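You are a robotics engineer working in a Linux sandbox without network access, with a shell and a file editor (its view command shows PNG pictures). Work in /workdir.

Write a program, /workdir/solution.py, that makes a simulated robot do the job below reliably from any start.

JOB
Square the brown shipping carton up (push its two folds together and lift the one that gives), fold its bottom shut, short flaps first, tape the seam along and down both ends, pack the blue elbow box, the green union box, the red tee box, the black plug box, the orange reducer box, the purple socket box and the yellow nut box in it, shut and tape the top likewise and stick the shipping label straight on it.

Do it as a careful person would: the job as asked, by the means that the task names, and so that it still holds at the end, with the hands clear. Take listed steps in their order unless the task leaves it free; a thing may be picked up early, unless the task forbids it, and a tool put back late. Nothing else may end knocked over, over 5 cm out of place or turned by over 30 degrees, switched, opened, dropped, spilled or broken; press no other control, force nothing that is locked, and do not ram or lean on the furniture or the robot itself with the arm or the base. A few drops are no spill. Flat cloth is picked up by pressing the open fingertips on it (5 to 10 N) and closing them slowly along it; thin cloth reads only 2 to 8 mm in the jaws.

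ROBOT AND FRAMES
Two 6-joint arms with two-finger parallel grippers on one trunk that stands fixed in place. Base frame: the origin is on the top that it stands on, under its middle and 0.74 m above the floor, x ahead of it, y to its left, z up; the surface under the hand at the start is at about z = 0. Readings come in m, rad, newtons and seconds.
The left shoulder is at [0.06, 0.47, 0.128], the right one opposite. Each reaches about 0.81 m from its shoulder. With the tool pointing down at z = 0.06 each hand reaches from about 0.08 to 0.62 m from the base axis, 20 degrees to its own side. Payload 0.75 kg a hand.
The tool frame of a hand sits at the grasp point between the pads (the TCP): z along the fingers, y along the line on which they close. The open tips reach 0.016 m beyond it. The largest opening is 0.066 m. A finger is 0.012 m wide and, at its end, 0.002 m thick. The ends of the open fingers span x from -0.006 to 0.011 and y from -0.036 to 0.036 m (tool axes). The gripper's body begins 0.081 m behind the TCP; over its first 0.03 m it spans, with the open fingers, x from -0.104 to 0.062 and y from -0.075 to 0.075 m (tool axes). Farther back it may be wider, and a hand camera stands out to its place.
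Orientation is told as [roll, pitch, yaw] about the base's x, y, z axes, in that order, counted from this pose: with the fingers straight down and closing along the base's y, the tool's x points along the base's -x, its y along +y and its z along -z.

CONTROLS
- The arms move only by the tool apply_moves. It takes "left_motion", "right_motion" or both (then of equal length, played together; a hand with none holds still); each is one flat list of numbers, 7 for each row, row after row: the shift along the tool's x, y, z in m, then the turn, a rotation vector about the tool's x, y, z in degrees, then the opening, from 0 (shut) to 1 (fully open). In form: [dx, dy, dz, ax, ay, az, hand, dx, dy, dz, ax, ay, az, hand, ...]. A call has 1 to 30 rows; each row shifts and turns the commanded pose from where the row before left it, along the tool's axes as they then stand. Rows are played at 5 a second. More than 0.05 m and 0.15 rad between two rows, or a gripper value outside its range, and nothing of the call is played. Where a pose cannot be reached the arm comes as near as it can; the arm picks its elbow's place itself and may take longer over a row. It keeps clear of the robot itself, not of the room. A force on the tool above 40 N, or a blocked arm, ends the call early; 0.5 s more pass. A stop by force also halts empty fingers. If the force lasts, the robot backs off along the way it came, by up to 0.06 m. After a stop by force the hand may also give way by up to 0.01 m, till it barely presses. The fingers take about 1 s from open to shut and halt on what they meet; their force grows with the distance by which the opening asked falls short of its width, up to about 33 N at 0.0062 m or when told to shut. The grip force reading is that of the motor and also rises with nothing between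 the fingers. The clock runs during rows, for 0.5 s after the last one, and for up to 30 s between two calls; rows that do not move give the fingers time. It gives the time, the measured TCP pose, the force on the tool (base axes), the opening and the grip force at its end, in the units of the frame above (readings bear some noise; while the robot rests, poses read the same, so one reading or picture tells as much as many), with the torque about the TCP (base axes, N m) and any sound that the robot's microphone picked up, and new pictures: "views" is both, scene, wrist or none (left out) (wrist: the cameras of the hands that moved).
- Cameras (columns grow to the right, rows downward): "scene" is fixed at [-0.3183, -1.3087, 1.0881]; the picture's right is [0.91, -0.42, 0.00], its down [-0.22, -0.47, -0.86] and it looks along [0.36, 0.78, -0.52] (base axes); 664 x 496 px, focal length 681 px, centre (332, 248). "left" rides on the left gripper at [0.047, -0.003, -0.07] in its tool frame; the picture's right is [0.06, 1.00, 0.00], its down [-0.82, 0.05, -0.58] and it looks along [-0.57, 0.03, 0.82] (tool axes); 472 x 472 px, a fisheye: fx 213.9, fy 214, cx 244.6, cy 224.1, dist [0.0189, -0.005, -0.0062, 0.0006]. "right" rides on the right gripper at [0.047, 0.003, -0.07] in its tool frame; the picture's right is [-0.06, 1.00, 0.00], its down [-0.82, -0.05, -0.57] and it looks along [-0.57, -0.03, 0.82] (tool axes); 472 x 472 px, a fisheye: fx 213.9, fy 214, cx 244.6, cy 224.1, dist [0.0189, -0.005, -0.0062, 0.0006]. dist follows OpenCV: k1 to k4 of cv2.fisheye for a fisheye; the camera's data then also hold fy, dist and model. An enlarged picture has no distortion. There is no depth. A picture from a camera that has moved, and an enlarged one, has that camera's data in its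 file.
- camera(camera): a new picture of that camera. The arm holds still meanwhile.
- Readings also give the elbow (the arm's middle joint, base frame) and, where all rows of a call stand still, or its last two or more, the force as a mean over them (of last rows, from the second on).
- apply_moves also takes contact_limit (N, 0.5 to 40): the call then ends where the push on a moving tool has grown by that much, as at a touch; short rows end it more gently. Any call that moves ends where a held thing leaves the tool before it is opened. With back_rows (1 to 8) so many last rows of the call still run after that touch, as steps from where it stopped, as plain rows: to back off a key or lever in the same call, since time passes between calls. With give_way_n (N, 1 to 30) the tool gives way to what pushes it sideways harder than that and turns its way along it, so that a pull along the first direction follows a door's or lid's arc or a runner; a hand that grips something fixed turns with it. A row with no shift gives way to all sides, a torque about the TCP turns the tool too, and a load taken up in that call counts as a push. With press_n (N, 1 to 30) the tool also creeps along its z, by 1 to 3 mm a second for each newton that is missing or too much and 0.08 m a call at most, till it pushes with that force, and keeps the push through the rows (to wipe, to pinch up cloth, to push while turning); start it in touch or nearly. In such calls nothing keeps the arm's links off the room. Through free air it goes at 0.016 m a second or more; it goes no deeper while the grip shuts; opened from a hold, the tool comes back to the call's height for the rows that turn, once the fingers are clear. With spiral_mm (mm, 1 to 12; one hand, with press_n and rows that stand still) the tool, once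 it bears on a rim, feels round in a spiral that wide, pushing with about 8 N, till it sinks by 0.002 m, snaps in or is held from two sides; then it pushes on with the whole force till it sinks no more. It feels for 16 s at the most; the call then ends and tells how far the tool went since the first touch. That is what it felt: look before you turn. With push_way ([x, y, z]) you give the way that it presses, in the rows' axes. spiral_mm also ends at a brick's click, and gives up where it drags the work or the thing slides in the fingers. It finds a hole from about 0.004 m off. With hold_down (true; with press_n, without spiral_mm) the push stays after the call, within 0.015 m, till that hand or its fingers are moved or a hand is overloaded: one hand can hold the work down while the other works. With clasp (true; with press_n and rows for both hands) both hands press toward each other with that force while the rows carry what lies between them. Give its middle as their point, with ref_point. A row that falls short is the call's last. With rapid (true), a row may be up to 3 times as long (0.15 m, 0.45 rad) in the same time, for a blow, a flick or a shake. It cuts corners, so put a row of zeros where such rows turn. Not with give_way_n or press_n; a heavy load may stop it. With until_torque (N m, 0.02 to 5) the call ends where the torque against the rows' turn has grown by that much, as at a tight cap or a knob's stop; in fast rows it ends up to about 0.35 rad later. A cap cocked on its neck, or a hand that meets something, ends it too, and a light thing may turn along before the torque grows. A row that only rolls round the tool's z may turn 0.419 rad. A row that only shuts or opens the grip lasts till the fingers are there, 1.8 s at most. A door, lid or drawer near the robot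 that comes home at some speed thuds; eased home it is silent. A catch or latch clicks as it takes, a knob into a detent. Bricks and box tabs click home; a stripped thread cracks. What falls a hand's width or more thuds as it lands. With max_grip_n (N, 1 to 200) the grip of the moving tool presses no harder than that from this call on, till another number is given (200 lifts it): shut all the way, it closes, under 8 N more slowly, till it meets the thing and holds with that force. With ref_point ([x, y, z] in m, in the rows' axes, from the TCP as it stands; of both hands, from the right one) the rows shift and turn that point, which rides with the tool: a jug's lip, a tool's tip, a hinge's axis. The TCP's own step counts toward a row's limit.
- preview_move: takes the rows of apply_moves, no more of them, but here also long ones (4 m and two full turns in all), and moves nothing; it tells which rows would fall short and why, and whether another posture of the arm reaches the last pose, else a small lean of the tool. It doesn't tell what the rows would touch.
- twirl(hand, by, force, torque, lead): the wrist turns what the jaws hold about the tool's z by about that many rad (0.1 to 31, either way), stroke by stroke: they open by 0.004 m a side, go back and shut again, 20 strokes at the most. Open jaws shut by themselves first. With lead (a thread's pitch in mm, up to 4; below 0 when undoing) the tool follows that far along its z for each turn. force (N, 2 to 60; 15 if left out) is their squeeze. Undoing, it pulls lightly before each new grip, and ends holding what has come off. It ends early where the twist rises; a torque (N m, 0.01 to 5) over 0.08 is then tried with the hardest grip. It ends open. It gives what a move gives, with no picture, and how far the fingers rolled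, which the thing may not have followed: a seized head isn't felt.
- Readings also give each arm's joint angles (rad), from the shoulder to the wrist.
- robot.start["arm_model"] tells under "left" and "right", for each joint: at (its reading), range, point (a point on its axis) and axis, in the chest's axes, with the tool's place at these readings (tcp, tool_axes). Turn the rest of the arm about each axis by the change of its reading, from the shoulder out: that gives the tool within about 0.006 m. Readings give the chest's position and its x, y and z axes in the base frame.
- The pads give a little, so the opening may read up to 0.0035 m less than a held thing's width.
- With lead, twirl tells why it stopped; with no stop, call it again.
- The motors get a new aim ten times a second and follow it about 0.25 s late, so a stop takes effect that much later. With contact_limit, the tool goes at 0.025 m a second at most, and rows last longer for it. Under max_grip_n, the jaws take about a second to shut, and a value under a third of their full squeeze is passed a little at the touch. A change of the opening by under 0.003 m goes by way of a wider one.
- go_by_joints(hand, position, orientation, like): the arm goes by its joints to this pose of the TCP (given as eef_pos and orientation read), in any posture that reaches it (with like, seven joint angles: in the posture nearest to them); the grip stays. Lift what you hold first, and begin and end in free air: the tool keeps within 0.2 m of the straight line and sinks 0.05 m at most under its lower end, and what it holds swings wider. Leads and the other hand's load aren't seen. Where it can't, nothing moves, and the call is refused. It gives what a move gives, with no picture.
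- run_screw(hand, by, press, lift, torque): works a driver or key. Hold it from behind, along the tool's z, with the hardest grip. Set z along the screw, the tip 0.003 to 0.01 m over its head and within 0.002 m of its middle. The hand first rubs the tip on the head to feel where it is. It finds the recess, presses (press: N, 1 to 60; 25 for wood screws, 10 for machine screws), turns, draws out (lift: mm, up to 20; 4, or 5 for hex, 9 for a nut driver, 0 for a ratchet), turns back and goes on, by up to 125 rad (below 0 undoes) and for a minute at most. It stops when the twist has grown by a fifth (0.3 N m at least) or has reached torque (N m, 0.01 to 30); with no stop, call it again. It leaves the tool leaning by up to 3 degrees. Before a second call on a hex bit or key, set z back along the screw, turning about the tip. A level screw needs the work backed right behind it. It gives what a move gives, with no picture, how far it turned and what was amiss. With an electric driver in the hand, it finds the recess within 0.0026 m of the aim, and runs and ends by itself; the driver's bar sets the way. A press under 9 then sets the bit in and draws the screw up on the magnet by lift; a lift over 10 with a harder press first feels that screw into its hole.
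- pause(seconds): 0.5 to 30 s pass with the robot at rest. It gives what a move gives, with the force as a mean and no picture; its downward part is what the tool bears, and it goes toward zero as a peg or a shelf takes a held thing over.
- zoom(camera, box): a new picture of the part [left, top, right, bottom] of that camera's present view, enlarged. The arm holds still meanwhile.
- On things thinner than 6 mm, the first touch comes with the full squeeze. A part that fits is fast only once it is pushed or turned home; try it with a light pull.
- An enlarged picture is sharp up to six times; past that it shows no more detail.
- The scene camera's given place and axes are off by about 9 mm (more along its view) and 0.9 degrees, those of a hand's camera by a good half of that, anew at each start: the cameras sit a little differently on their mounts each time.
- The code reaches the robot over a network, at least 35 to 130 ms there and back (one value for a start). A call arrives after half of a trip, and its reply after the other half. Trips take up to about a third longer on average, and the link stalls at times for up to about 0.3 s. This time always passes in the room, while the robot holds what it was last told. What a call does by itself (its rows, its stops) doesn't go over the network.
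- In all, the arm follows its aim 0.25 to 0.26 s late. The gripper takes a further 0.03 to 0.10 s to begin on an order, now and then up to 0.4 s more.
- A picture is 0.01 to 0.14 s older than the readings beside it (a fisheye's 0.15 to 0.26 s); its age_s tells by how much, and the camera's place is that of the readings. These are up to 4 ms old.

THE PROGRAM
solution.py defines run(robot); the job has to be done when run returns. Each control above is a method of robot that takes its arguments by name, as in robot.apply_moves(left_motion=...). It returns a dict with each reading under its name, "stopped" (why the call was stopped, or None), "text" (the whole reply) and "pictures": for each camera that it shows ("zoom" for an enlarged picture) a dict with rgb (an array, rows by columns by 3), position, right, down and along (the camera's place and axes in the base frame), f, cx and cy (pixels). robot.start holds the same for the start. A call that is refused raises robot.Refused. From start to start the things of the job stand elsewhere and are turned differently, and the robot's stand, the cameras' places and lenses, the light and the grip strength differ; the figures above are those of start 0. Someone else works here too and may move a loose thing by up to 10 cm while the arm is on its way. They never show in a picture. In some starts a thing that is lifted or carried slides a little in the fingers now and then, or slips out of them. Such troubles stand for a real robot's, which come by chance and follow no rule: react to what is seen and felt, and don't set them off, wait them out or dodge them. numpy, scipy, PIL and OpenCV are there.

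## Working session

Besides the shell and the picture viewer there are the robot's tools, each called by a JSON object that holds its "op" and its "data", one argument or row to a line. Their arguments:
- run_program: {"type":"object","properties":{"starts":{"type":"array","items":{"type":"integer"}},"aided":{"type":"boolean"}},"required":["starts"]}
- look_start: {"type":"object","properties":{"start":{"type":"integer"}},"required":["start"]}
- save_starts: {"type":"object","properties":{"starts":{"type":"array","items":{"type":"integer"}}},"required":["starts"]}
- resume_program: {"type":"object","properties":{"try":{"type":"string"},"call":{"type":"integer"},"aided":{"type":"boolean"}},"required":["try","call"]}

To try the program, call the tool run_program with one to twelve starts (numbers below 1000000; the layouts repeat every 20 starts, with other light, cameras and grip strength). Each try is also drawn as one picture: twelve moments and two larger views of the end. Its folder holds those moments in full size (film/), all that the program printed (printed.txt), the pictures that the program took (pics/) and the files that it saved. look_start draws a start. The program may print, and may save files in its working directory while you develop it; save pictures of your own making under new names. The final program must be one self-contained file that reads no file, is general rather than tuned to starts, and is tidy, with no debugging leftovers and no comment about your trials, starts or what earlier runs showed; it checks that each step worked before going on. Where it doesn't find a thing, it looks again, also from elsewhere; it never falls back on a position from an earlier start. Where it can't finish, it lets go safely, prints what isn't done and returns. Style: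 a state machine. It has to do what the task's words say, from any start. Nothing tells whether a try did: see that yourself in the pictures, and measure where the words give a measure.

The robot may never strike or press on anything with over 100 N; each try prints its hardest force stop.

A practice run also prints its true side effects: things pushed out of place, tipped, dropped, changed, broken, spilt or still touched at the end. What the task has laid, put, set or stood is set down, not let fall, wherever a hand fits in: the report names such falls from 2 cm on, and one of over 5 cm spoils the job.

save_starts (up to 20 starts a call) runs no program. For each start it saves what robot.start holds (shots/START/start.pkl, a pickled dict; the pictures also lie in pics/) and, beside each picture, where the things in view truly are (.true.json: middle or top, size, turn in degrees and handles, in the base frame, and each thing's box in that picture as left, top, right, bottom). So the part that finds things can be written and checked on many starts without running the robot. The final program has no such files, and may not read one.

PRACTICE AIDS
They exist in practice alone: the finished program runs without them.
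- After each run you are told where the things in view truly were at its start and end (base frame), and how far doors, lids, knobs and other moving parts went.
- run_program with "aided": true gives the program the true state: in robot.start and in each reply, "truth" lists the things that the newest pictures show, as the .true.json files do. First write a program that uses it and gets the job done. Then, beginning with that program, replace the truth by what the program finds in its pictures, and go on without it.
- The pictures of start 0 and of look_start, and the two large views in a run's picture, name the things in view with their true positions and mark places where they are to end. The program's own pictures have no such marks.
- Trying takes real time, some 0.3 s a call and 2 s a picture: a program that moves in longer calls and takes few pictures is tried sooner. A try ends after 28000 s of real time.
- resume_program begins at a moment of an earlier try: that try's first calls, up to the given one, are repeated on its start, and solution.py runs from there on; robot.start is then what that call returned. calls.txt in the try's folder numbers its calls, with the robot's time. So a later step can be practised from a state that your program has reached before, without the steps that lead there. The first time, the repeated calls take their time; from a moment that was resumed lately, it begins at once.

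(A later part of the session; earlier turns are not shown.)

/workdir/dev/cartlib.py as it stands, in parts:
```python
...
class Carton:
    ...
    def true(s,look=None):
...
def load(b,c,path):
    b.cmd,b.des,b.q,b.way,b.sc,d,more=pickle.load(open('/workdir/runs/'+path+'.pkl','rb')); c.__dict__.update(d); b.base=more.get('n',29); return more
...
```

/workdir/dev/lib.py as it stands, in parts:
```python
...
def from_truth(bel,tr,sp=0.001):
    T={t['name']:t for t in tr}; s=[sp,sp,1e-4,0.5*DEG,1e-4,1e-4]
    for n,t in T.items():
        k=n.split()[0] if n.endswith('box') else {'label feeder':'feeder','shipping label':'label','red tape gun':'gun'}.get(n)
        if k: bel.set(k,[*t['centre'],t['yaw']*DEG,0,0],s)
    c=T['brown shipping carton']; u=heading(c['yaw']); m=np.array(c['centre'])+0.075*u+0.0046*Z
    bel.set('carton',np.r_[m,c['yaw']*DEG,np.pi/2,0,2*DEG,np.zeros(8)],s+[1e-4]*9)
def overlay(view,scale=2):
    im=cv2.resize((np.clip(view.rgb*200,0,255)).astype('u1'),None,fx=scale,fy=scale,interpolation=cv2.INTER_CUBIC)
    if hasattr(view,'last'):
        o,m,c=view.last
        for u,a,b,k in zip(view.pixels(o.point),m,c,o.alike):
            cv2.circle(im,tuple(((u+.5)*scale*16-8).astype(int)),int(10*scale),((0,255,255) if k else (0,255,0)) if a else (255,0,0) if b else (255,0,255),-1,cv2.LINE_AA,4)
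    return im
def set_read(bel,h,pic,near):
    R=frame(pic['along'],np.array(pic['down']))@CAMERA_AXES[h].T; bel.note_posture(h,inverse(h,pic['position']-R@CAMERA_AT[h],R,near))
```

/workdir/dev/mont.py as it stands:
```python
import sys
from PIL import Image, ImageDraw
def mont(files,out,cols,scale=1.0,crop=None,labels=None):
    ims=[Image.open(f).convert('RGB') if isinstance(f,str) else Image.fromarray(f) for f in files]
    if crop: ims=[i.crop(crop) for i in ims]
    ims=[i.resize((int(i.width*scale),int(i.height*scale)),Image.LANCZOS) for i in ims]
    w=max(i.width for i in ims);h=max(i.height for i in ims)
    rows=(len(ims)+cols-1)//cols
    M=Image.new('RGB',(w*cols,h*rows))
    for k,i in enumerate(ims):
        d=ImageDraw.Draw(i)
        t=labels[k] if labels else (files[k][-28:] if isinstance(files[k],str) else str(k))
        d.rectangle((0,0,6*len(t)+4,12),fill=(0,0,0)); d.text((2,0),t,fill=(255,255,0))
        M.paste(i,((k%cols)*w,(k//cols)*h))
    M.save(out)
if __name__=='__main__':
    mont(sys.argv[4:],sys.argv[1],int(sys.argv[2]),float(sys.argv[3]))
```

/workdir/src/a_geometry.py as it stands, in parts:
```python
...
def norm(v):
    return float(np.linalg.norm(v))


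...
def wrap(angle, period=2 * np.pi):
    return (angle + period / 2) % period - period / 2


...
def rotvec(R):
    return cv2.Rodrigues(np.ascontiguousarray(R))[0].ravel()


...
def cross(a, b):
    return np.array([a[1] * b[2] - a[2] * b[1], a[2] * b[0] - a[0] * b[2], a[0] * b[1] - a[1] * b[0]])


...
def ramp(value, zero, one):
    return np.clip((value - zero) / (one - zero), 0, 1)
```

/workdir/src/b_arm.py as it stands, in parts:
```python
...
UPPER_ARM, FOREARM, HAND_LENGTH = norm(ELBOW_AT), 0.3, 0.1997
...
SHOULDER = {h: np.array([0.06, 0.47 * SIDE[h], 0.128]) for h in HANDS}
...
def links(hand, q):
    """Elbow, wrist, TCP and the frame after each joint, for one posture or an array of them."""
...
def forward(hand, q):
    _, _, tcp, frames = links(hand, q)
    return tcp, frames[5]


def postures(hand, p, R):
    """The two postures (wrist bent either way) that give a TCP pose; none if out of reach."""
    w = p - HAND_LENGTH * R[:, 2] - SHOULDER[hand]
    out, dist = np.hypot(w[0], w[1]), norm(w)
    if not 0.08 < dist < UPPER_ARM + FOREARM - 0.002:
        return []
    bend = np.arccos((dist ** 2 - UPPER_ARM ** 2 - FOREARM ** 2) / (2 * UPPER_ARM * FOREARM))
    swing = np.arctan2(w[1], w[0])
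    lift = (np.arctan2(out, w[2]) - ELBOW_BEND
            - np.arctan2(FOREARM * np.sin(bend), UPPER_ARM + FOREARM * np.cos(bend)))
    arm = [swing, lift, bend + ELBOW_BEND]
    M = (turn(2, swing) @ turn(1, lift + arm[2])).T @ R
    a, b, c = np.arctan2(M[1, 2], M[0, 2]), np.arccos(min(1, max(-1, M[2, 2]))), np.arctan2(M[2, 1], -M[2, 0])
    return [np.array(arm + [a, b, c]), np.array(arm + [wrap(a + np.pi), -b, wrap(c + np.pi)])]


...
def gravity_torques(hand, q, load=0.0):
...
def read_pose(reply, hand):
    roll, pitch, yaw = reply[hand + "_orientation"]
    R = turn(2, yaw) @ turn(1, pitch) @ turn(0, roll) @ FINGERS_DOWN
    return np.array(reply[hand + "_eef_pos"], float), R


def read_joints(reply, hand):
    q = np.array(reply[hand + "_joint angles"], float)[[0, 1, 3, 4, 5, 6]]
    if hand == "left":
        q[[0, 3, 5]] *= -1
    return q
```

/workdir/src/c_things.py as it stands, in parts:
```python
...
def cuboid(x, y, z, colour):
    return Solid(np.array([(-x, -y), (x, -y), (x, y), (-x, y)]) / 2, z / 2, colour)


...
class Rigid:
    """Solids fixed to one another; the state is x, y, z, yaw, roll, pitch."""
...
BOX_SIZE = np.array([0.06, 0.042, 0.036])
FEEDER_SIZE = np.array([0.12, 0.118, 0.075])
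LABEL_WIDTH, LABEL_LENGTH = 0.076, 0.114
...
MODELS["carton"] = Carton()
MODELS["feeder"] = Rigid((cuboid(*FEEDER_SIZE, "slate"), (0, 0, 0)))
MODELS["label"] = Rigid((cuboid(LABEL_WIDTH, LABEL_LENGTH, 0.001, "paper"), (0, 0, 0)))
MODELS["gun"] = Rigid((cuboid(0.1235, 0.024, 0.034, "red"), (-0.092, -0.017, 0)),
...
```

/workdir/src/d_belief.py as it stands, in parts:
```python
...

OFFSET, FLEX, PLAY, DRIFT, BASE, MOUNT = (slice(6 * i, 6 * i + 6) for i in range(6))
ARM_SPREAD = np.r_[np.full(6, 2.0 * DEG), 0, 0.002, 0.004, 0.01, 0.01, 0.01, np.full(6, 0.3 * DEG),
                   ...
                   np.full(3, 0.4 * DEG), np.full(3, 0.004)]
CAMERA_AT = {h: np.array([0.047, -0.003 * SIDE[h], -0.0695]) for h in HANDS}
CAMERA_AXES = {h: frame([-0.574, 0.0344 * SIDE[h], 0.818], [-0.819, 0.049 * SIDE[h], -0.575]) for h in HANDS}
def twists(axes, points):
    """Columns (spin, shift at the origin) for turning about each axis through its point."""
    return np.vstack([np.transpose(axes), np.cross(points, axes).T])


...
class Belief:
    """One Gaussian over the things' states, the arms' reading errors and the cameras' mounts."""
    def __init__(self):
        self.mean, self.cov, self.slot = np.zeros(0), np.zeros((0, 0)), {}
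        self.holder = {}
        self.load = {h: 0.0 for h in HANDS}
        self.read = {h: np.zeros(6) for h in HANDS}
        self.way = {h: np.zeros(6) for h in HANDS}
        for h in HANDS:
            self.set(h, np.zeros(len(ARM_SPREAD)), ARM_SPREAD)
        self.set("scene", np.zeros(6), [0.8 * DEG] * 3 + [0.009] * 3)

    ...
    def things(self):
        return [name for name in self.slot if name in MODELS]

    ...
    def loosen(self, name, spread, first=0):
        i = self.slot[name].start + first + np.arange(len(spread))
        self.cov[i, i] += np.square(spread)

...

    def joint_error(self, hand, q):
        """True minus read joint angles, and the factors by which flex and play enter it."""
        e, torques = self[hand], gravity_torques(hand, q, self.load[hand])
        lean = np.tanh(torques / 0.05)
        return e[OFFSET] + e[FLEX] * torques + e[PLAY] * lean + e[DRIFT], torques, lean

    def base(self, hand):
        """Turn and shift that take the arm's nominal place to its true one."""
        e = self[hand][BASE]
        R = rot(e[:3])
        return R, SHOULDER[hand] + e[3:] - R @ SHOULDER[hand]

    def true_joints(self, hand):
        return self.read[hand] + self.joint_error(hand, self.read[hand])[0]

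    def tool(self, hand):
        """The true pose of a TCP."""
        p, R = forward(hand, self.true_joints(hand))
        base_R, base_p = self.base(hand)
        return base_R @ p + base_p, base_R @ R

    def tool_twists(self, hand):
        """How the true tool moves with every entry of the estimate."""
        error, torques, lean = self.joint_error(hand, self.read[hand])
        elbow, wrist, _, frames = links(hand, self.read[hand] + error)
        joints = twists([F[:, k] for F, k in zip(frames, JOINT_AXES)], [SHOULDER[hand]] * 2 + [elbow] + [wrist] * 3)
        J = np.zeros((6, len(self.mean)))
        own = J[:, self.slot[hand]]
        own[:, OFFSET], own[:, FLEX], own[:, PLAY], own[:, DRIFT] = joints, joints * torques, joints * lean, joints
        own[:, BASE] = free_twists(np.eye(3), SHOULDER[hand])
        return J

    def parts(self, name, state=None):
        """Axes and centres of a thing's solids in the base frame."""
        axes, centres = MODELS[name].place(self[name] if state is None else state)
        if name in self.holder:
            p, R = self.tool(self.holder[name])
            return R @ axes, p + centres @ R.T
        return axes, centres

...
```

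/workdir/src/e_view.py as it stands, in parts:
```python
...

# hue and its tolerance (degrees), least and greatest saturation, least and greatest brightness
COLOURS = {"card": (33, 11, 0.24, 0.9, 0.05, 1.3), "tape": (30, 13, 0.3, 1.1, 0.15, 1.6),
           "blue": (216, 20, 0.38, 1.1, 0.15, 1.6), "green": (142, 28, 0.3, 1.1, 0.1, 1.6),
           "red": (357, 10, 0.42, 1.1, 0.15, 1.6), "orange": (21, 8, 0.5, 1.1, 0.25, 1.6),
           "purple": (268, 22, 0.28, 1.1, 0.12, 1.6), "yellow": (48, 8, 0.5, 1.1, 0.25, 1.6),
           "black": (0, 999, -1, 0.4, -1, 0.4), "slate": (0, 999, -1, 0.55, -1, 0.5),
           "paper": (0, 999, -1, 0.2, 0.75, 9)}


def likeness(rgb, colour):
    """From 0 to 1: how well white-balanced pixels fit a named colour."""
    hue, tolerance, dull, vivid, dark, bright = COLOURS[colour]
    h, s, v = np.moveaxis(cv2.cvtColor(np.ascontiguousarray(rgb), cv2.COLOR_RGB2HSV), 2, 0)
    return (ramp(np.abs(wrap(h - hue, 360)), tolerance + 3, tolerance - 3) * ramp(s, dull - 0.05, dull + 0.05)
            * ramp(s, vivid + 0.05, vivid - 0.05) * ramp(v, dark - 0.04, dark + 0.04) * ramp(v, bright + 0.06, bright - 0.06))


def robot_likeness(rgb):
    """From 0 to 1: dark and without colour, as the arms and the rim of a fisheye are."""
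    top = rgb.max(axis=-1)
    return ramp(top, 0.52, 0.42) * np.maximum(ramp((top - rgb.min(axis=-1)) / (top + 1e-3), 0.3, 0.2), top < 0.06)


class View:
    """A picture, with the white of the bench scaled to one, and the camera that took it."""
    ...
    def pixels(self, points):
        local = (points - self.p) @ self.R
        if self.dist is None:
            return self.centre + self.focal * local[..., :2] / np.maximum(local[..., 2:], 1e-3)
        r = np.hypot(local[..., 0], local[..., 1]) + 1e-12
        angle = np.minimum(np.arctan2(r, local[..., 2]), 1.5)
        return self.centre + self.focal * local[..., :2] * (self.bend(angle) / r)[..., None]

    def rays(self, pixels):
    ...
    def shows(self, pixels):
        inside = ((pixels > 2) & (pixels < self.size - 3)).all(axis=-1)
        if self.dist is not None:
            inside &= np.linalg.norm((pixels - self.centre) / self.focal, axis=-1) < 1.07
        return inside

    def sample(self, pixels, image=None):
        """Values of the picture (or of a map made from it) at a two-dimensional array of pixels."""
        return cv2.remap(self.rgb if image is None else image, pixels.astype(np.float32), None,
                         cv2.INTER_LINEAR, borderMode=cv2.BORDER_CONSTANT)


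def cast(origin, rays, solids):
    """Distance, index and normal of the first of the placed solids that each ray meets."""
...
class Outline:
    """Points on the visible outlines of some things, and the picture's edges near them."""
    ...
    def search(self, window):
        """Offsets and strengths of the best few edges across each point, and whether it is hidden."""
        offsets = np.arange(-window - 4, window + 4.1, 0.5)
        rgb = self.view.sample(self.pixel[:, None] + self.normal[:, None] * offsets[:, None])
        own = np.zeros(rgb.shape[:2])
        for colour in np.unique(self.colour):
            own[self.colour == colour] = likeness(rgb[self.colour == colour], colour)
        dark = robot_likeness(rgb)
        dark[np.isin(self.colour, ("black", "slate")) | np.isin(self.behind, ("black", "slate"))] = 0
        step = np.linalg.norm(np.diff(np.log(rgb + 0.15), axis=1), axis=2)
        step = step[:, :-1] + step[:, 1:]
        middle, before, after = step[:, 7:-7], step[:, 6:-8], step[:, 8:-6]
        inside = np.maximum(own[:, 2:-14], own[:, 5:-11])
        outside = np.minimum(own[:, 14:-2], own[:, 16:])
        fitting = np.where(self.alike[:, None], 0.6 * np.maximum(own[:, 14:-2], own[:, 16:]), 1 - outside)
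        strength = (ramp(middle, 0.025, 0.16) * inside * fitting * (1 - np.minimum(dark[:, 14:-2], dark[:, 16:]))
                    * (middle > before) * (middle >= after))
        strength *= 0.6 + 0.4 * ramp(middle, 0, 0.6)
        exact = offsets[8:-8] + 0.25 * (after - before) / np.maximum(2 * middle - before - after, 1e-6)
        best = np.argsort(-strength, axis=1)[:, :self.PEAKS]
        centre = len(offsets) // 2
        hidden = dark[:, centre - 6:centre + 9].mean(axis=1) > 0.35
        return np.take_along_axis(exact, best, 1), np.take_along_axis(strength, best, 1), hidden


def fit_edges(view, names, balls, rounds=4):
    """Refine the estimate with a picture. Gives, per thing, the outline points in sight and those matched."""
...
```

View /workdir/tmp/m1.png

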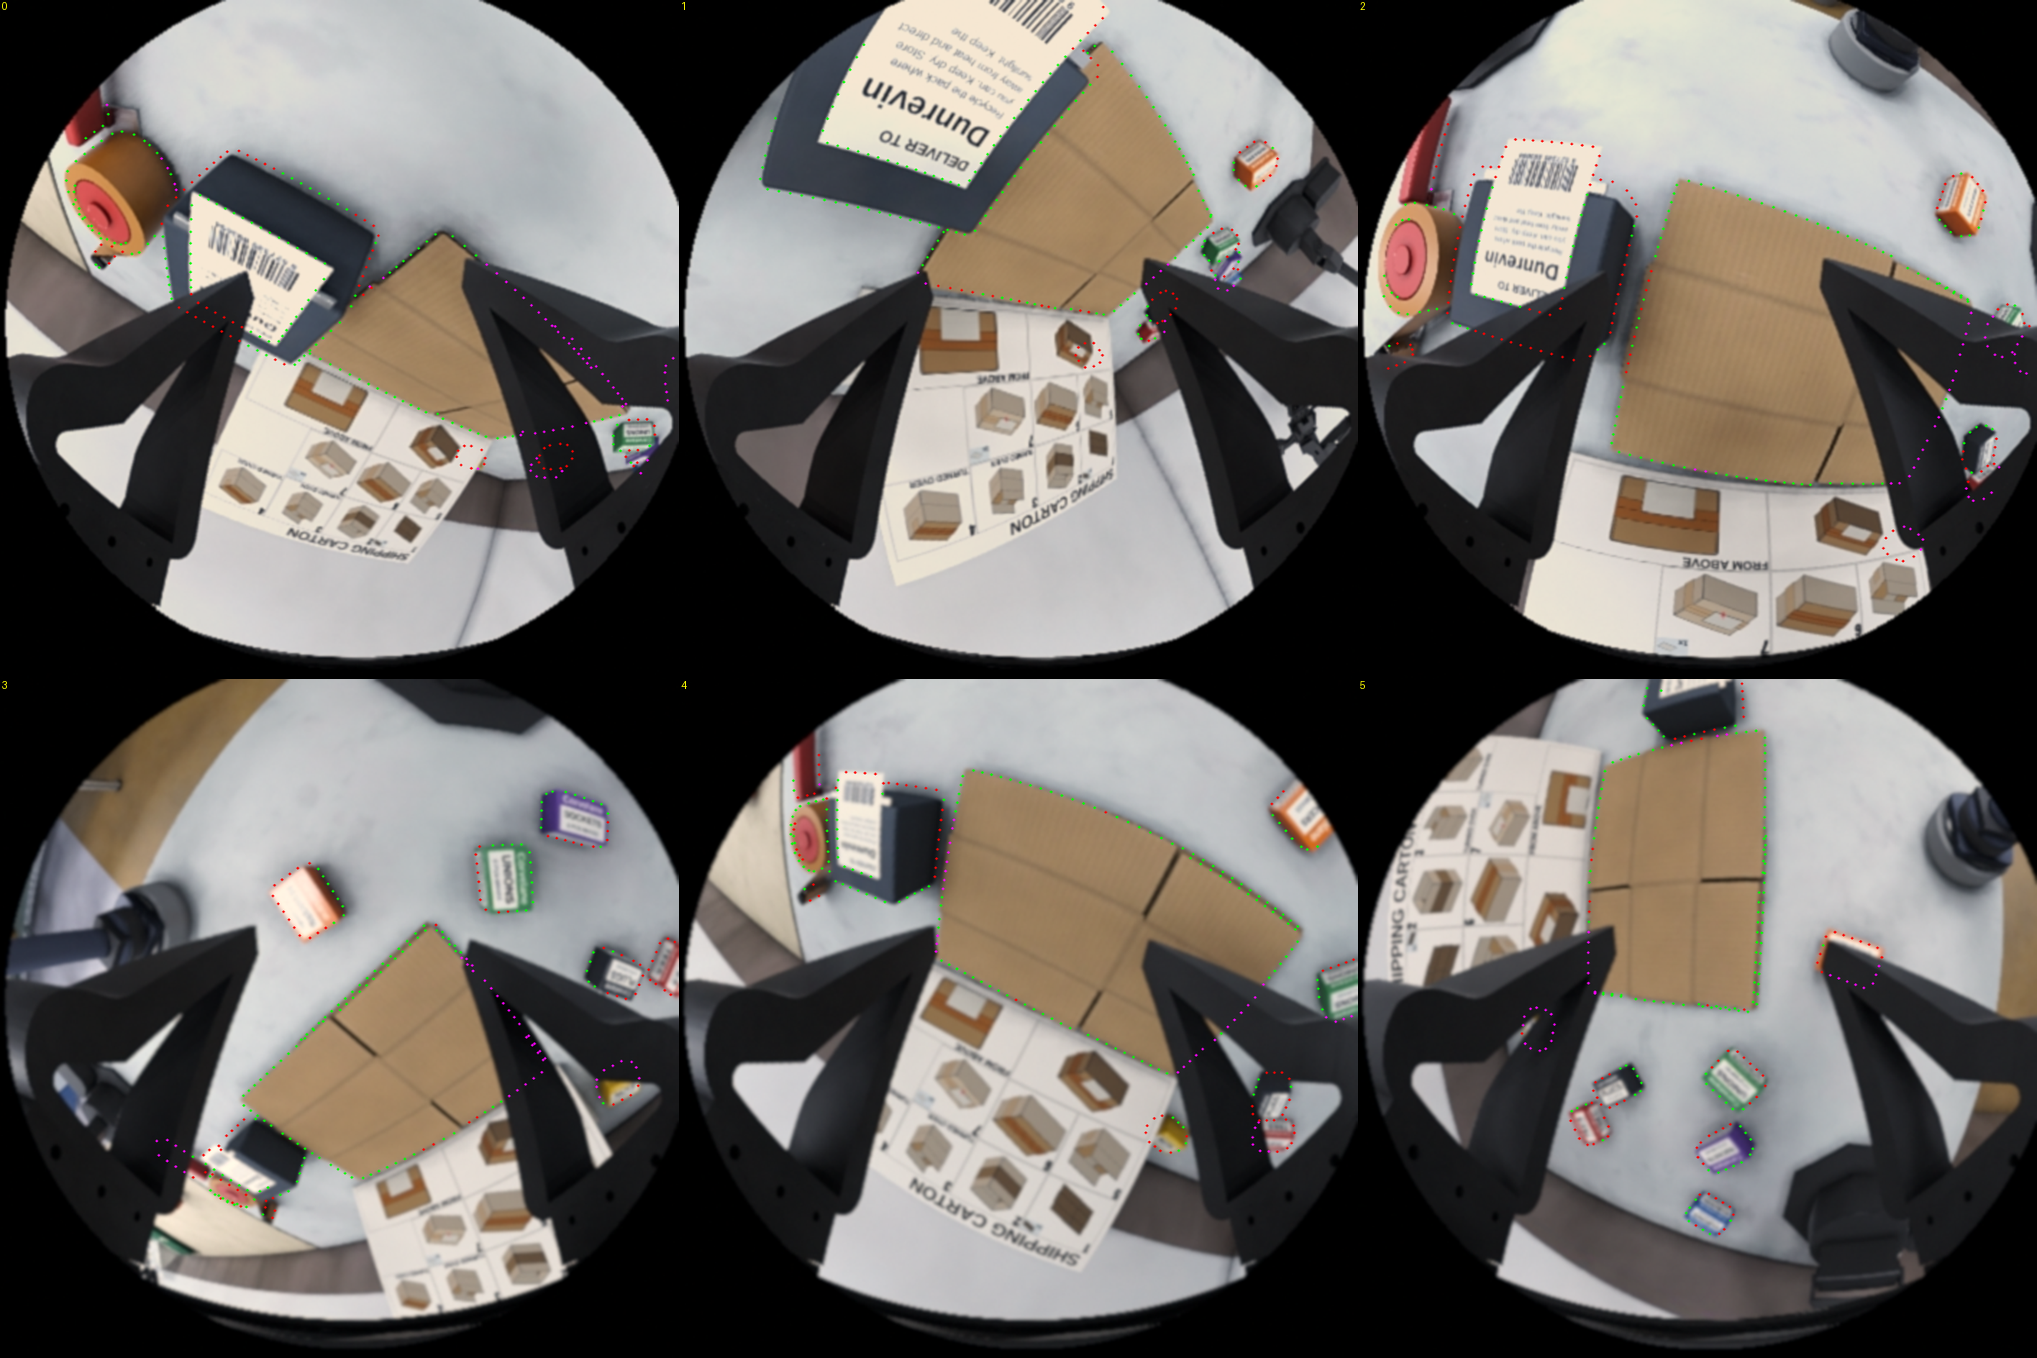

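```bash
cd /workdir && cat > tmp/t.py <<'E'
exec(open('/workdir/dev/lib.py').read())
import collections
def surf(v,bel,H):
    g=np.stack(np.meshgrid(np.arange(3,v.size[0]-3,2.),np.arange(3,v.size[1]-3,2.)),-1); sol=[p for n in bel.things() for p in zip(MODELS[n].solids,*bel.parts(n))]
    d,i,nn=cast(v.p,v.rays(g.reshape(-1,2)),sol); i=i.reshape(g.shape[:2]); hsv=cv2.cvtColor(v.sample(g),cv2.COLOR_RGB2HSV); col=np.array([s[0].colour for s in sol]+[''])[i]
    for c in np.unique(col):
        if not c: continue
        m=cv2.erode((col==c).astype('u1'),np.ones((2,2)))>0
        x=hsv[m&v.shows(g)]
        if c in('black','slate'): x=x[x[:,2]<0.6]
        elif c!='paper': x=x[(x[:,1]>0.3)&(x[:,2]>0.2)]
        if len(x)>15: x[:,0]=wrap(x[:,0]-COLOURS[c][0],360)+COLOURS[c][0]; H[c].append(np.median(x,0))
H=collections.defaultdict(list); W=[]
for st in range(20):
    s=pickle.load(open(f'/workdir/shots/{st}/start.pkl','rb')); tr=sum([json.load(open(f))['things'] for f in glob.glob(f'/workdir/shots/{st}/pics/*.true.json')],[])
    bel=Belief(); from_truth(bel,tr)
    for cam in ('scene','left','right'):
        c=s['pictures'][cam]
        if cam!='scene': set_read(bel,cam,c,read_joints(s,cam))
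        v=View(c,cam,bel); r=fit_edges(v,bel.things(),[],5); surf(v,bel,H); W.append(v.white)
for c,x in H.items(): print(c,len(x),np.percentile(x,[3,15,50,85,97],axis=0).T.round(2).tolist())
print(np.percentile(W,[0,50,100],axis=0))
E
python3 tmp/t.py
```

```text
Traceback (most recent call last):
  File "/workdir/tmp/t.py", line 19, in <module>
    if cam!='scene': set_read(bel,cam,c,read_joints(s,cam))
                     ~~~~~~~~^^^^^^^^^^^^^^^^^^^^^^^^^^^^^^
  File "<string>", line 22, in set_read
  File "/workdir/src/d_belief.py", line 62, in note_posture
    keep = np.exp(-np.abs(q - self.read[hand]).sum() / 1.5)
                          ~~^~~~~~~~~~~~~~~~~
TypeError: unsupported operand type(s) for -: 'NoneType' and 'float'
```

```bash
cd /workdir && python3 - <<'E'
import pickle,numpy as np
exec(open('/workdir/dev/lib.py').read())
for st in (1,3,8,13,15,17):
    s=pickle.load(open(f'/workdir/shots/{st}/start.pkl','rb'))
    print(read_joints(s,'right'),s['right_orientation'],norm(read_pose(s,'right')[0]-HAND_LENGTH*read_pose(s,'right')[1][:,2]-SHOULDER['right']))
E
sed -i 's/if not 0.08 < dist < UPPER_ARM + FOREARM - 0.002:/if not 0.08 < dist < UPPER_ARM + FOREARM:/' src/b_arm.py; python3 tmp/t.py
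```

```text
[1.121 0.75  0.475 0.    1.93  1.117] [-0.012, 0.005, 0.002] 0.5997285559733786
[1.119 0.73  0.513 0.    1.913 1.115] [-0.014, 0.007, 0.002] 0.5983234430753472
[1.119 0.73  0.515 0.002 1.911 1.115] [-0.012, 0.007, 0.001] 0.5979760882171357
[1.126 0.862 0.258 0.    2.035 1.124] [-0.012, 0.005, 0.002] 0.6052551935747744
[1.117 0.724 0.527 0.    1.908 1.115] [-0.014, 0.005, 0.002] 0.5974747579764933
[1.126 0.855 0.274 0.    2.026 1.124] [-0.014, 0.007, 0.002] 0.6057036759515473
black 58 [[-147.28, -143.5, -138.25, -131.03, -53.42], [0.05, 0.07, 0.11, 0.17, 0.24], [0.15, 0.19, 0.23, 0.38, 0.44]]
blue 39 [[215.36, 216.69, 218.13, 219.67, 221.55], [0.4, 0.44, 0.63, 0.7, 0.73], [0.41, 0.5, 0.67, 0.8, 0.93]]
card 58 [[31.37, 32.28, 32.89, 33.81, 35.06], [0.37, 0.38, 0.41, 0.43, 0.45], [0.71, 0.75, 0.79, 0.87, 0.93]]
orange 41 [[16.47, 17.99, 21.11, 22.54, 24.29], [0.44, 0.48, 0.6, 0.74, 0.8], [0.55, 0.7, 0.9, 1.07, 1.1]]
paper 34 [[-122.26, 25.4, 37.11, 43.49, 64.14], [0.01, 0.03, 0.06, 0.11, 0.13], [0.37, 1.04, 1.18, 1.22, 1.27]]
purple 37 [[255.64, 258.02, 259.81, 262.0, 263.82], [0.35, 0.39, 0.5, 0.57, 0.58], [0.4, 0.5, 0.61, 0.73, 0.79]]
red 56 [[358.09, 360.06, 360.88, 361.8, 362.31], [0.41, 0.45, 0.67, 0.7, 0.72], [0.52, 0.65, 0.85, 0.92, 0.95]]
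slate 34 [[-146.57, -145.79, -144.3, -140.9, -131.53], [0.07, 0.11, 0.24, 0.27, 0.3], [0.16, 0.19, 0.3, 0.42, 0.45]]
tape 28 [[26.71, 29.24, 31.2, 32.15, 32.65], [0.63, 0.66, 0.68, 0.7, 0.71], [0.55, 0.79, 0.84, 0.91, 0.99]]
yellow 43 [[42.03, 43.19, 44.85, 45.54, 46.15], [0.45, 0.52, 0.62, 0.78, 0.81], [0.64, 0.8, 0.93, 1.1, 1.18]]
green 39 [[134.11, 135.95, 138.41, 140.83, 142.75], [0.39, 0.45, 0.49, 0.55, 0.56], [0.3, 0.38, 0.47, 0.62, 0.69]]
[[143.  156.  167. ]
 [197.  203.5 217. ]
 [228.  231.  243. ]]
```

```bash
cd /workdir && python3 - <<'E'
s=open('src/e_view.py').read()
a=s.index('# hue and its'); b=s.index('def robot_likeness')
s=s[:a]+'''# hue and its tolerance (degrees), least and greatest saturation, least and greatest brightness
COLOURS = {"card": (33, 8, 0.24, 0.8, 0.05, 1.3), "tape": (30, 10, 0.5, 1.1, 0.15, 1.6),
           "blue": (218, 16, 0.4, 1.1, 0.25, 1.6), "green": (138, 25, 0.32, 1.1, 0.15, 1.6),
           "red": (0, 9, 0.42, 1.1, 0.2, 1.6), "orange": (19.5, 7, 0.5, 1.1, 0.3, 1.6),
           "purple": (261, 18, 0.32, 1.1, 0.2, 1.6), "yellow": (47, 8, 0.5, 1.1, 0.3, 1.6),
           "black": (0, 999, -1, 0.4, -1, 0.42), "slate": (0, 999, -1, 0.55, -1, 0.5),
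           "paper": (0, 999, -1, 0.2, 0.75, 9)}


def likeness(rgb, colour, rim=False):
    """From 0 to 1: how well white-balanced pixels fit a named colour (paler, on a box's thin rim)."""
    hue, tolerance, dull, vivid, dark, bright = COLOURS[colour]
    if rim and colour in BOXES:
        tolerance, dull, bright = tolerance + 5, dull * 0.45, bright + 0.12
    h, s, v = np.moveaxis(cv2.cvtColor(np.ascontiguousarray(rgb), cv2.COLOR_RGB2HSV), 2, 0)
    fit = ramp(np.abs(wrap(h - hue, 360)), tolerance + 3, tolerance - 3)
    fit *= ramp(s, dull - 0.05, dull + 0.05) * ramp(s, vivid + 0.05, vivid - 0.05)
    return fit * ramp(v, dark - 0.04, dark + 0.04) * ramp(v, bright + 0.06, bright - 0.06)


'''+s[b:]
s=s.replace("likeness(rgb[self.colour == colour], colour)","likeness(rgb[self.colour == colour], colour, rim=True)")
open('src/e_view.py','w').write(s)
E
cat > dev/dims.py <<'E'
exec(open('/workdir/dev/lib.py').read())
import collections
rows=collections.defaultdict(list)
def collect(v,bel):
    o=Outline(v,bel.things(),[]); off,st,hid=o.search(8); k=(st*np.exp(-.5*(off/6)**2)).argmax(1); i=np.arange(len(k)); off,st=off[i,k],st[i,k]
    P={n:bel.parts(n) for n in bel.things()}
    for j in np.flatnonzero((st>0.3)&~o.alike&(o.dist<0.4)):
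        n,pi=o.owners[o.solid[j]]; S=MODELS[n].solids[pi]; on=np.abs(S.normals@o.local[j]-S.offsets)<1e-6
        g=(S.normals@(P[n][0][pi].T@o.gradient[j]))*on
        if len(g)>6: g=np.r_[g[:-2].sum(),0,0,0,g[-2:]]
        rows['box' if n in BOXES else n+str(pi)].append(np.r_[g/1000,off[j]])
for st in (12,7,14):
    log,pics,tr=pickle.load(open(f'/workdir/runs/005_start{st}/cal.pkl','rb'))
    bel=Belief(); from_truth(bel,tr,0.0005)
    for i,(h,r,c) in enumerate(pics):
        set_read(bel,h,c,read_joints(r,h)); v=View(c,h,bel); s=fit_edges(v,[n for n in bel.things() if n in sys.argv[1:] or n in BOXES or n=='carton'],[],4); collect(v,bel)
for k,r in sorted(rows.items()):
    r=np.array(r); A,y=r[:,:6],r[:,6]; w=np.ones(len(y))
    for it in range(15): d=np.linalg.solve((A.T*w)@A+np.eye(6)*0.3,A.T@(w*y)); e=y-A@d; w=1/(1+(e/0.7)**2)
    print(k,len(y),'-y +x +y -x -z +z',d.round(1),'n',(np.abs(A)>0.1).sum(0),'mad %.2f'%np.median(abs(e)))
E
python3 dev/dims.py
```

```text
box 1843 -y +x +y -x -z +z [-0.4  0.1  0.  -0.3 -0.3 -0.3] n [482 519 698 447 531 614] mad 0.35
carton0 9 -y +x +y -x -z +z [-0.3  0.   0.  -0.8  0.   0. ] n [9 0 0 9 0 0] mad 0.07
carton1 91 -y +x +y -x -z +z [-0.7  1.1  0.   0.   0.   0. ] n [91 91  0  0  0  0] mad 0.44
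carton10 685 -y +x +y -x -z +z [-0.  -0.8  1.3  0.1  0.   0.8] n [585 145  43   3   0 537] mad 0.35
carton11 514 -y +x +y -x -z +z [-0.5  0.  -0.1 -0.1  0.   1.5] n [427   0  18 173   0 341] mad 0.35
carton2 303 -y +x +y -x -z +z [-1.7  0.  -1.8  3.3  0.   0. ] n [144   0 111 303   0   0] mad 0.70
carton3 306 -y +x +y -x -z +z [-1.2  0.9 -0.5  0.   0.   0. ] n [184 306  27   0   0   0] mad 0.30
carton4 679 -y +x +y -x -z +z [ 0.1  0.   0.5 -1.9  0.   0.3] n [144   0 192 149   0 530] mad 0.28
carton6 1169 -y +x +y -x -z +z [-0.3  0.  -0.1 -0.2  0.   0.3] n [607   0 199 247   0 922] mad 0.31
carton7 900 -y +x +y -x -z +z [-0.4  0.4 -2.5  0.   0.   1. ] n [444 284  88   0   0 616] mad 0.70
carton8 131 -y +x +y -x -z +z [-0.5 -0.7 -0.3  0.   0.   0.8] n [17 88 50  0  0 43] mad 0.52
feeder0 978 -y +x +y -x -z +z [-9.4 -0.4 -1.  -2.3  4.1 -2.1] n [214 158 393 374 155 506] mad 1.28
gun0 49 -y +x +y -x -z +z [-2.3  4.3 -1.2 -1.9 -3.9 -2. ] n [10 20 31  3 16 17] mad 0.69
gun1 139 -y +x +y -x -z +z [-0.   0.   0.   0.   1.   0.6] n [139   0   0   0  34  58] mad 1.26
gun2 66 -y +x +y -x -z +z [ 1.9  0.   0.   0.   0.  -2.3] n [66  0  0  0  0 61] mad 0.84
gun3 8 -y +x +y -x -z +z [1.4 0.  0.  0.  0.6 1.2] n [8 0 0 0 2 3] mad 1.25
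label0 607 -y +x +y -x -z +z [ 1.3  1.7 -0.5 -1.2 -0.9  2. ] n [ 81 163 161 202 229 273] mad 0.95
```

```bash
cd /workdir && python3 - <<'E'
s=open('src/c_things.py').read()
s=s.replace('''MODELS["feeder"] = Rigid((cuboid(*FEEDER_SIZE, "slate"), (0, 0, 0)))
''','''MODELS["feeder"] = Rigid((cuboid(*FEEDER_SIZE, "slate"), (0, 0.005, 0)),
                         (cuboid(LABEL_WIDTH, LABEL_LENGTH, 0.001, "paper"), LABEL_ON_FEEDER))
''').replace("FEEDER_SIZE = np.array([0.12, 0.118, 0.075])","FEEDER_SIZE, LABEL_ON_FEEDER = np.array([0.117, 0.105, 0.073]), np.array([0, -0.026, 0.039])")
open('src/c_things.py','w').write(s)
s=open('dev/lib.py').read()
s=s.replace("'shipping label':'label',","").replace("        if k: bel.set(k,[*t['centre'],","        if k: bel.set(k,[*t['centre'][:2],{'feeder':0.0365}.get(k,t['centre'][2]),")
open('dev/lib.py','w').write(s)
E
python3 dev/dims.py | grep -E "feeder|gun"; python3 dev/dims.py feeder gun | grep -E "feeder|gun"; python3 - <<'E'
import json,glob,numpy as np
for st in range(0,20,2):
    T={t['name']:t for f in glob.glob(f'/workdir/shots/{st}/pics/*.true.json') for t in json.load(open(f))['things']}
    if 'label feeder' in T and 'shipping label' in T:
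        f,l=T['label feeder'],T['shipping label']; a=np.radians(f['yaw']); d=np.array(l['centre'])-f['centre']; print(round(d[0]*np.cos(a)+d[1]*np.sin(a),4),round(-d[0]*np.sin(a)+d[1]*np.cos(a),4),l['yaw']-f['yaw'],end=' | ')
E
```

```text
feeder0 920 -y +x +y -x -z +z [ 1.7  1.2  0.1 -1.1 -1.   0.2] n [216 146 370 347 132 479] mad 0.94
feeder1 837 -y +x +y -x -z +z [ 2.7  1.6  0.3 -1.4 -1.4  0.5] n [ 81 197 224 335 350 363] mad 1.01
gun0 49 -y +x +y -x -z +z [-2.2  4.  -1.  -1.9 -3.8 -2.2] n [10 20 31  3 16 17] mad 0.63
gun1 140 -y +x +y -x -z +z [-0.2  0.   0.   0.   0.7  0.3] n [140   0   0   0  35  57] mad 1.23
gun2 65 -y +x +y -x -z +z [ 1.6  0.   0.   0.   0.  -2. ] n [65  0  0  0  0 61] mad 0.96
gun3 7 -y +x +y -x -z +z [1.5 0.  0.  0.  0.6 1.2] n [7 0 0 0 2 3] mad 0.48
feeder0 948 -y +x +y -x -z +z [ 1.4  0.1  0.1 -0.1 -1.2  0.2] n [219 146 388 357 131 498] mad 0.30
feeder1 849 -y +x +y -x -z +z [ 0.6  0.2  0.4  0.1 -0.2  0.1] n [ 80 198 233 338 343 368] mad 0.32
gun0 53 -y +x +y -x -z +z [-1.   4.2 -3.6 -0.6 -3.9 -1.4] n [10 19 35  3 21 16] mad 0.42
gun1 142 -y +x +y -x -z +z [-0.1  0.   0.   0.   0.5  1.1] n [142   0   0   0  36  58] mad 0.44
gun2 65 -y +x +y -x -z +z [ 0.5  0.   0.   0.   0.  -1.3] n [65  0  0  0  0 62] mad 0.25
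gun3 5 -y +x +y -x -z +z [0.1 0.  0.  0.  0.  0.1] n [5 0 0 0 0 3] mad 0.19
-0.0 -0.026 0.0 | -0.0002 -0.0261 0.0 | 0.0002 -0.0261 0.0 | 0.0004 -0.0252 0.0 | 0.0002 -0.026 0.0 | 0.0001 -0.026 0.0 | -0.0005 -0.026 0.0 | -0.0003 -0.0262 0.0 | -0.0003 -0.0261 0.0 | 
```

```bash
cd /workdir && sed -i 's/np.array(\[0.117, 0.105, 0.073\])/np.array([0.117, 0.1065, 0.073])/; s/"slate"), (0, 0.005, 0))/"slate"), (0, 0.0043, 0))/' src/c_things.py && cat > dev/pnp.py <<'E'
exec(open('/workdir/dev/lib.py').read())
def pnp(st,pics,tr):
    bel=Belief(); from_truth(bel,tr,0.0005); out=[]
    for rep in (0,1):
        for i,(h,r,c) in enumerate(pics):
            set_read(bel,h,c,read_joints(r,h)); 
            if rep: bel.loosen(h,[0.03]*3+[0.01]*3,MOUNT.start)
            v=View(c,h,bel); s=fit_edges(v,bel.things(),[],4)
            if rep:
                G=v.twists(); T=np.eye(6); T[3:,:3]=-np.cross(np.eye(3),v.p).T*-1*-1; T[3:,:3]=np.cross(np.eye(3),v.p).T
                out.append(dict(h=h,q=bel.read[h].copy(),p=v.p.copy(),R=v.R.copy(),cov=T@G@bel.cov@G.T@T.T,s=s))
    return out
res={}
for f in sys.argv[1:]:
    log,pics,tr=pickle.load(open(f,'rb')); res[f]=pnp(f,pics,tr)
    way={}
    k=0
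    for o in res[f]:
        L=min((l for l in log if l[0]==o['h']),key=lambda l:np.abs(l[2]-o['q']).sum()); o['way']=np.sign(L[2]-L[1])
    print(f,np.median([np.sqrt(np.diag(o['cov'])) for o in res[f]],axis=0)*1000)
pickle.dump(res,open('/workdir/tmp/pnp.pkl','wb'))
E
python3 dev/pnp.py runs/005_start{12,7,14}/cal.pkl
cat > dev/ident.py <<'E'
exec(open('/workdir/dev/lib.py').read())
from scipy.optimize import least_squares
res=pickle.load(open('/workdir/tmp/pnp.pkl','rb'))
SP=dict(off=np.full(6,3*DEG),mount=np.r_[[.4*DEG]*3,[.004]*3],base=np.r_[[1.5*DEG]*3,[.01]*3],flex=np.array([1e-9,.004,.008,.03,.03,.03]),play=np.full(6,1*DEG),way=np.full(6,0.5*DEG),gain=np.full(6,0.02),sin=np.full(6,0.02),cos=np.full(6,0.02),tool=np.r_[[2*DEG]*3,[.005]*3])
for mode in sys.argv[1:]:
  keys=mode.split('+'); tot=[]; Y=[]; ev=0
  for st in res:
    for H in HANDS:
        L=[o for o in res[st] if o['h']==H and o['s'].get('carton',(0,0))[1]>30]
        for o in L: o['tau']=gravity_torques(H,o['q']); o['W']=np.linalg.cholesky(np.linalg.inv(o['cov']+np.diag([.002]*3+[.0007]*3)**2)).T
        def f(z,raw=False):
            y={k:np.zeros(6) for k in SP}; y.update({k:z[6*i:6*i+6]*SP[k] for i,k in enumerate(keys)}); out=[]
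            for o in L:
                q=o['q']+y['off']+y['flex']*o['tau']+y['play']*np.tanh(o['tau']/0.05)+y['way']*o['way']+y['gain']*o['q']+y['sin']*np.sin(o['q'])+y['cos']*np.cos(o['q'])
                p,R=forward(H,q); B=rot(y['base'][:3]); p=SHOULDER[H]+B@(p-SHOULDER[H])+y['base'][3:]; R=B@R
                p=p+R@y['tool'][3:]; R=R@rot(y['tool'][:3])
                e=np.r_[rotvec(R@rot(y['mount'][:3])@CAMERA_AXES[H]@o['R'].T),p+R@(CAMERA_AT[H]+y['mount'][3:])-o['p']]
                out.append(e if raw else o['W']@e)
            return np.array(out) if raw else np.r_[np.ravel(out),z]
        r=least_squares(f,np.zeros(6*len(keys)),loss='soft_l1',f_scale=2); e=f(r.x,True); tot.append(e); Y.append(r.x.reshape(-1,6)*[SP[k] for k in keys]); ev+=r.cost+0.5*np.linalg.slogdet(r.jac.T@r.jac)[1]
  e=np.vstack(tot); Y=np.array(Y)*1000
  print(mode,'-logev %.0f'%ev,'res mrad %.1f mm %.2f'%(np.median(np.linalg.norm(e[:,:3],axis=1))*1000,np.median(np.linalg.norm(e[:,3:],axis=1))*1000))
  if mode==sys.argv[-1]:
    for i,k in enumerate(keys): print(k,'mean',Y[:,i].mean(0).round(1),'sd',Y[:,i].std(0).round(1))
E
python3 dev/ident.py off+mount off+mount+base off+mount+base+flex off+mount+base+play off+mount+base+way off+mount+base+gain off+mount+base+sin+cos off+mount+base+tool off+mount+base+flex+play+way+gain+tool
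```

```text
runs/005_start12/cal.pkl [1.454 2.418 1.074 0.722 0.645 0.559]
runs/005_start7/cal.pkl [1.366 2.462 0.911 0.788 0.589 0.515]
runs/005_start14/cal.pkl [1.252 2.58  0.969 0.839 0.525 0.562]
off+mount -logev 525 res mrad 4.7 mm 1.96
off+mount+base -logev 481 res mrad 3.3 mm 1.38
off+mount+base+flex -logev 516 res mrad 3.1 mm 1.38
off+mount+base+play -logev 525 res mrad 3.3 mm 1.38
off+mount+base+way -logev 569 res mrad 3.2 mm 1.39
off+mount+base+gain -logev 552 res mrad 3.3 mm 1.27
off+mount+base+sin+cos -logev 580 res mrad 3.2 mm 1.24
off+mount+base+tool -logev 499 res mrad 3.2 mm 1.38
off+mount+base+flex+play+way+gain+tool -logev 707 res mrad 2.8 mm 1.30
off mean [  2.4  -0.3  -0.3 -13.2  10.9  12.4] sd [ 8.5  6.1  9.6 25.9 11.4 15. ]
mount mean [ 0.3 -0.1  0.3 -0.3 -0.5 -0.1] sd [0.2 0.3 0.3 2.2 1.2 2.4]
base mean [-1.7  4.6  0.6  0.9 -0.2  0.8] sd [5.3 6.1 2.1 2.  1.5 2.8]
flex mean [-0.  -0.2 -0.3 -4.3  0.8  0.4] sd [0.  1.9 2.1 6.  7.7 3. ]
play mean [ 0.  -0.1 -0.   0.2 -0.3  0.9] sd [0.  0.7 1.1 0.9 1.4 1.5]
way mean [-0.1 -0.1 -0.1  0.2 -0.3 -0.6] sd [0.3 0.4 0.4 0.7 0.5 0.5]
gain mean [-0.5  2.4 -0.  -0.9 -0.2  0. ] sd [2.9 6.4 5.3 4.6 2.4 0.2]
tool mean [ 5.3 -0.3  5.3 -0.5 -0.7 -0.1] sd [3.7 3.7 6.6 3.5 1.8 3.9]
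```

```bash
cd /workdir && python3 - <<'E'
s=open('src/d_belief.py').read()
a=s.index('OFFSET, FLEX'); b=s.index('CAMERA_AT =')
s=s[:a]+'''OFFSET, FLEX, DRIFT, BASE, MOUNT = (slice(6 * i, 6 * i + 6) for i in range(5))
ARM_SPREAD = np.r_[np.array([1, 1, 1, 2.5, 2, 2]) * DEG, 0, 0.002, 0.003, 0.01, 0.01, 0.01,
                   np.array([0.08, 0.08, 0.1, 0.15, 0.15, 0.15]) * DEG,
                   [0.5 * DEG] * 3, [0.004] * 3, [0.4 * DEG] * 3, [0.0035] * 3]
'''+s[b:]
a=s.index('    def joint_error'); b=s.index('    def base(')
s=s[:a]+'''    def joint_error(self, hand, q):
        """True minus read joint angles."""
        e = self[hand]
        return e[OFFSET] + e[FLEX] * gravity_torques(hand, q, self.load[hand]) + e[DRIFT]

'''+s[b:]
s=s.replace("self.joint_error(hand, self.read[hand])[0]","self.joint_error(hand, self.read[hand])")
s=s.replace('''        error, torques, lean = self.joint_error(hand, self.read[hand])
        elbow, wrist, _, frames = links(hand, self.read[hand] + error)
''','''        elbow, wrist, _, frames = links(hand, self.true_joints(hand))
''').replace('''own[:, OFFSET], own[:, FLEX], own[:, PLAY], own[:, DRIFT] = joints, joints * torques, joints * lean, joints''','''own[:, OFFSET] = own[:, DRIFT] = joints
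        own[:, FLEX] = joints * gravity_torques(hand, self.read[hand], self.load[hand])''').replace('''        self.way = {h: np.zeros(6) for h in HANDS}
''','')
open('src/d_belief.py','w').write(s)
E
cat > tmp/t.py <<'E'
exec(open('/workdir/dev/lib.py').read())
ims=[]
for st in (0,2,4,5,6,9):
    s=pickle.load(open(f'/workdir/shots/{st}/start.pkl','rb')); bel=Belief()
    for h in HANDS:
        c=s['pictures'][h]; set_read(bel,h,c,read_joints(s,h)); v=View(c,h,bel); im=overlay(v,3); p,R=bel.tool(h)
        for x in (-0.006,0.006):
          for y in (-.033,.033,-.035,.035):
            for z in (0.016,0):
                u=v.pixels(p+R@[x,y,z]); cv2.circle(im,tuple(((u+.5)*3).astype(int)),2,(255,0,0) if z else (0,255,0),-1)
        ims.append(im[3*150:3*290,3*120:3*380])
mont(ims,'/workdir/tmp/m1.png',3,0.8)
E
python3 tmp/t.py
```

```text
(no output)
```

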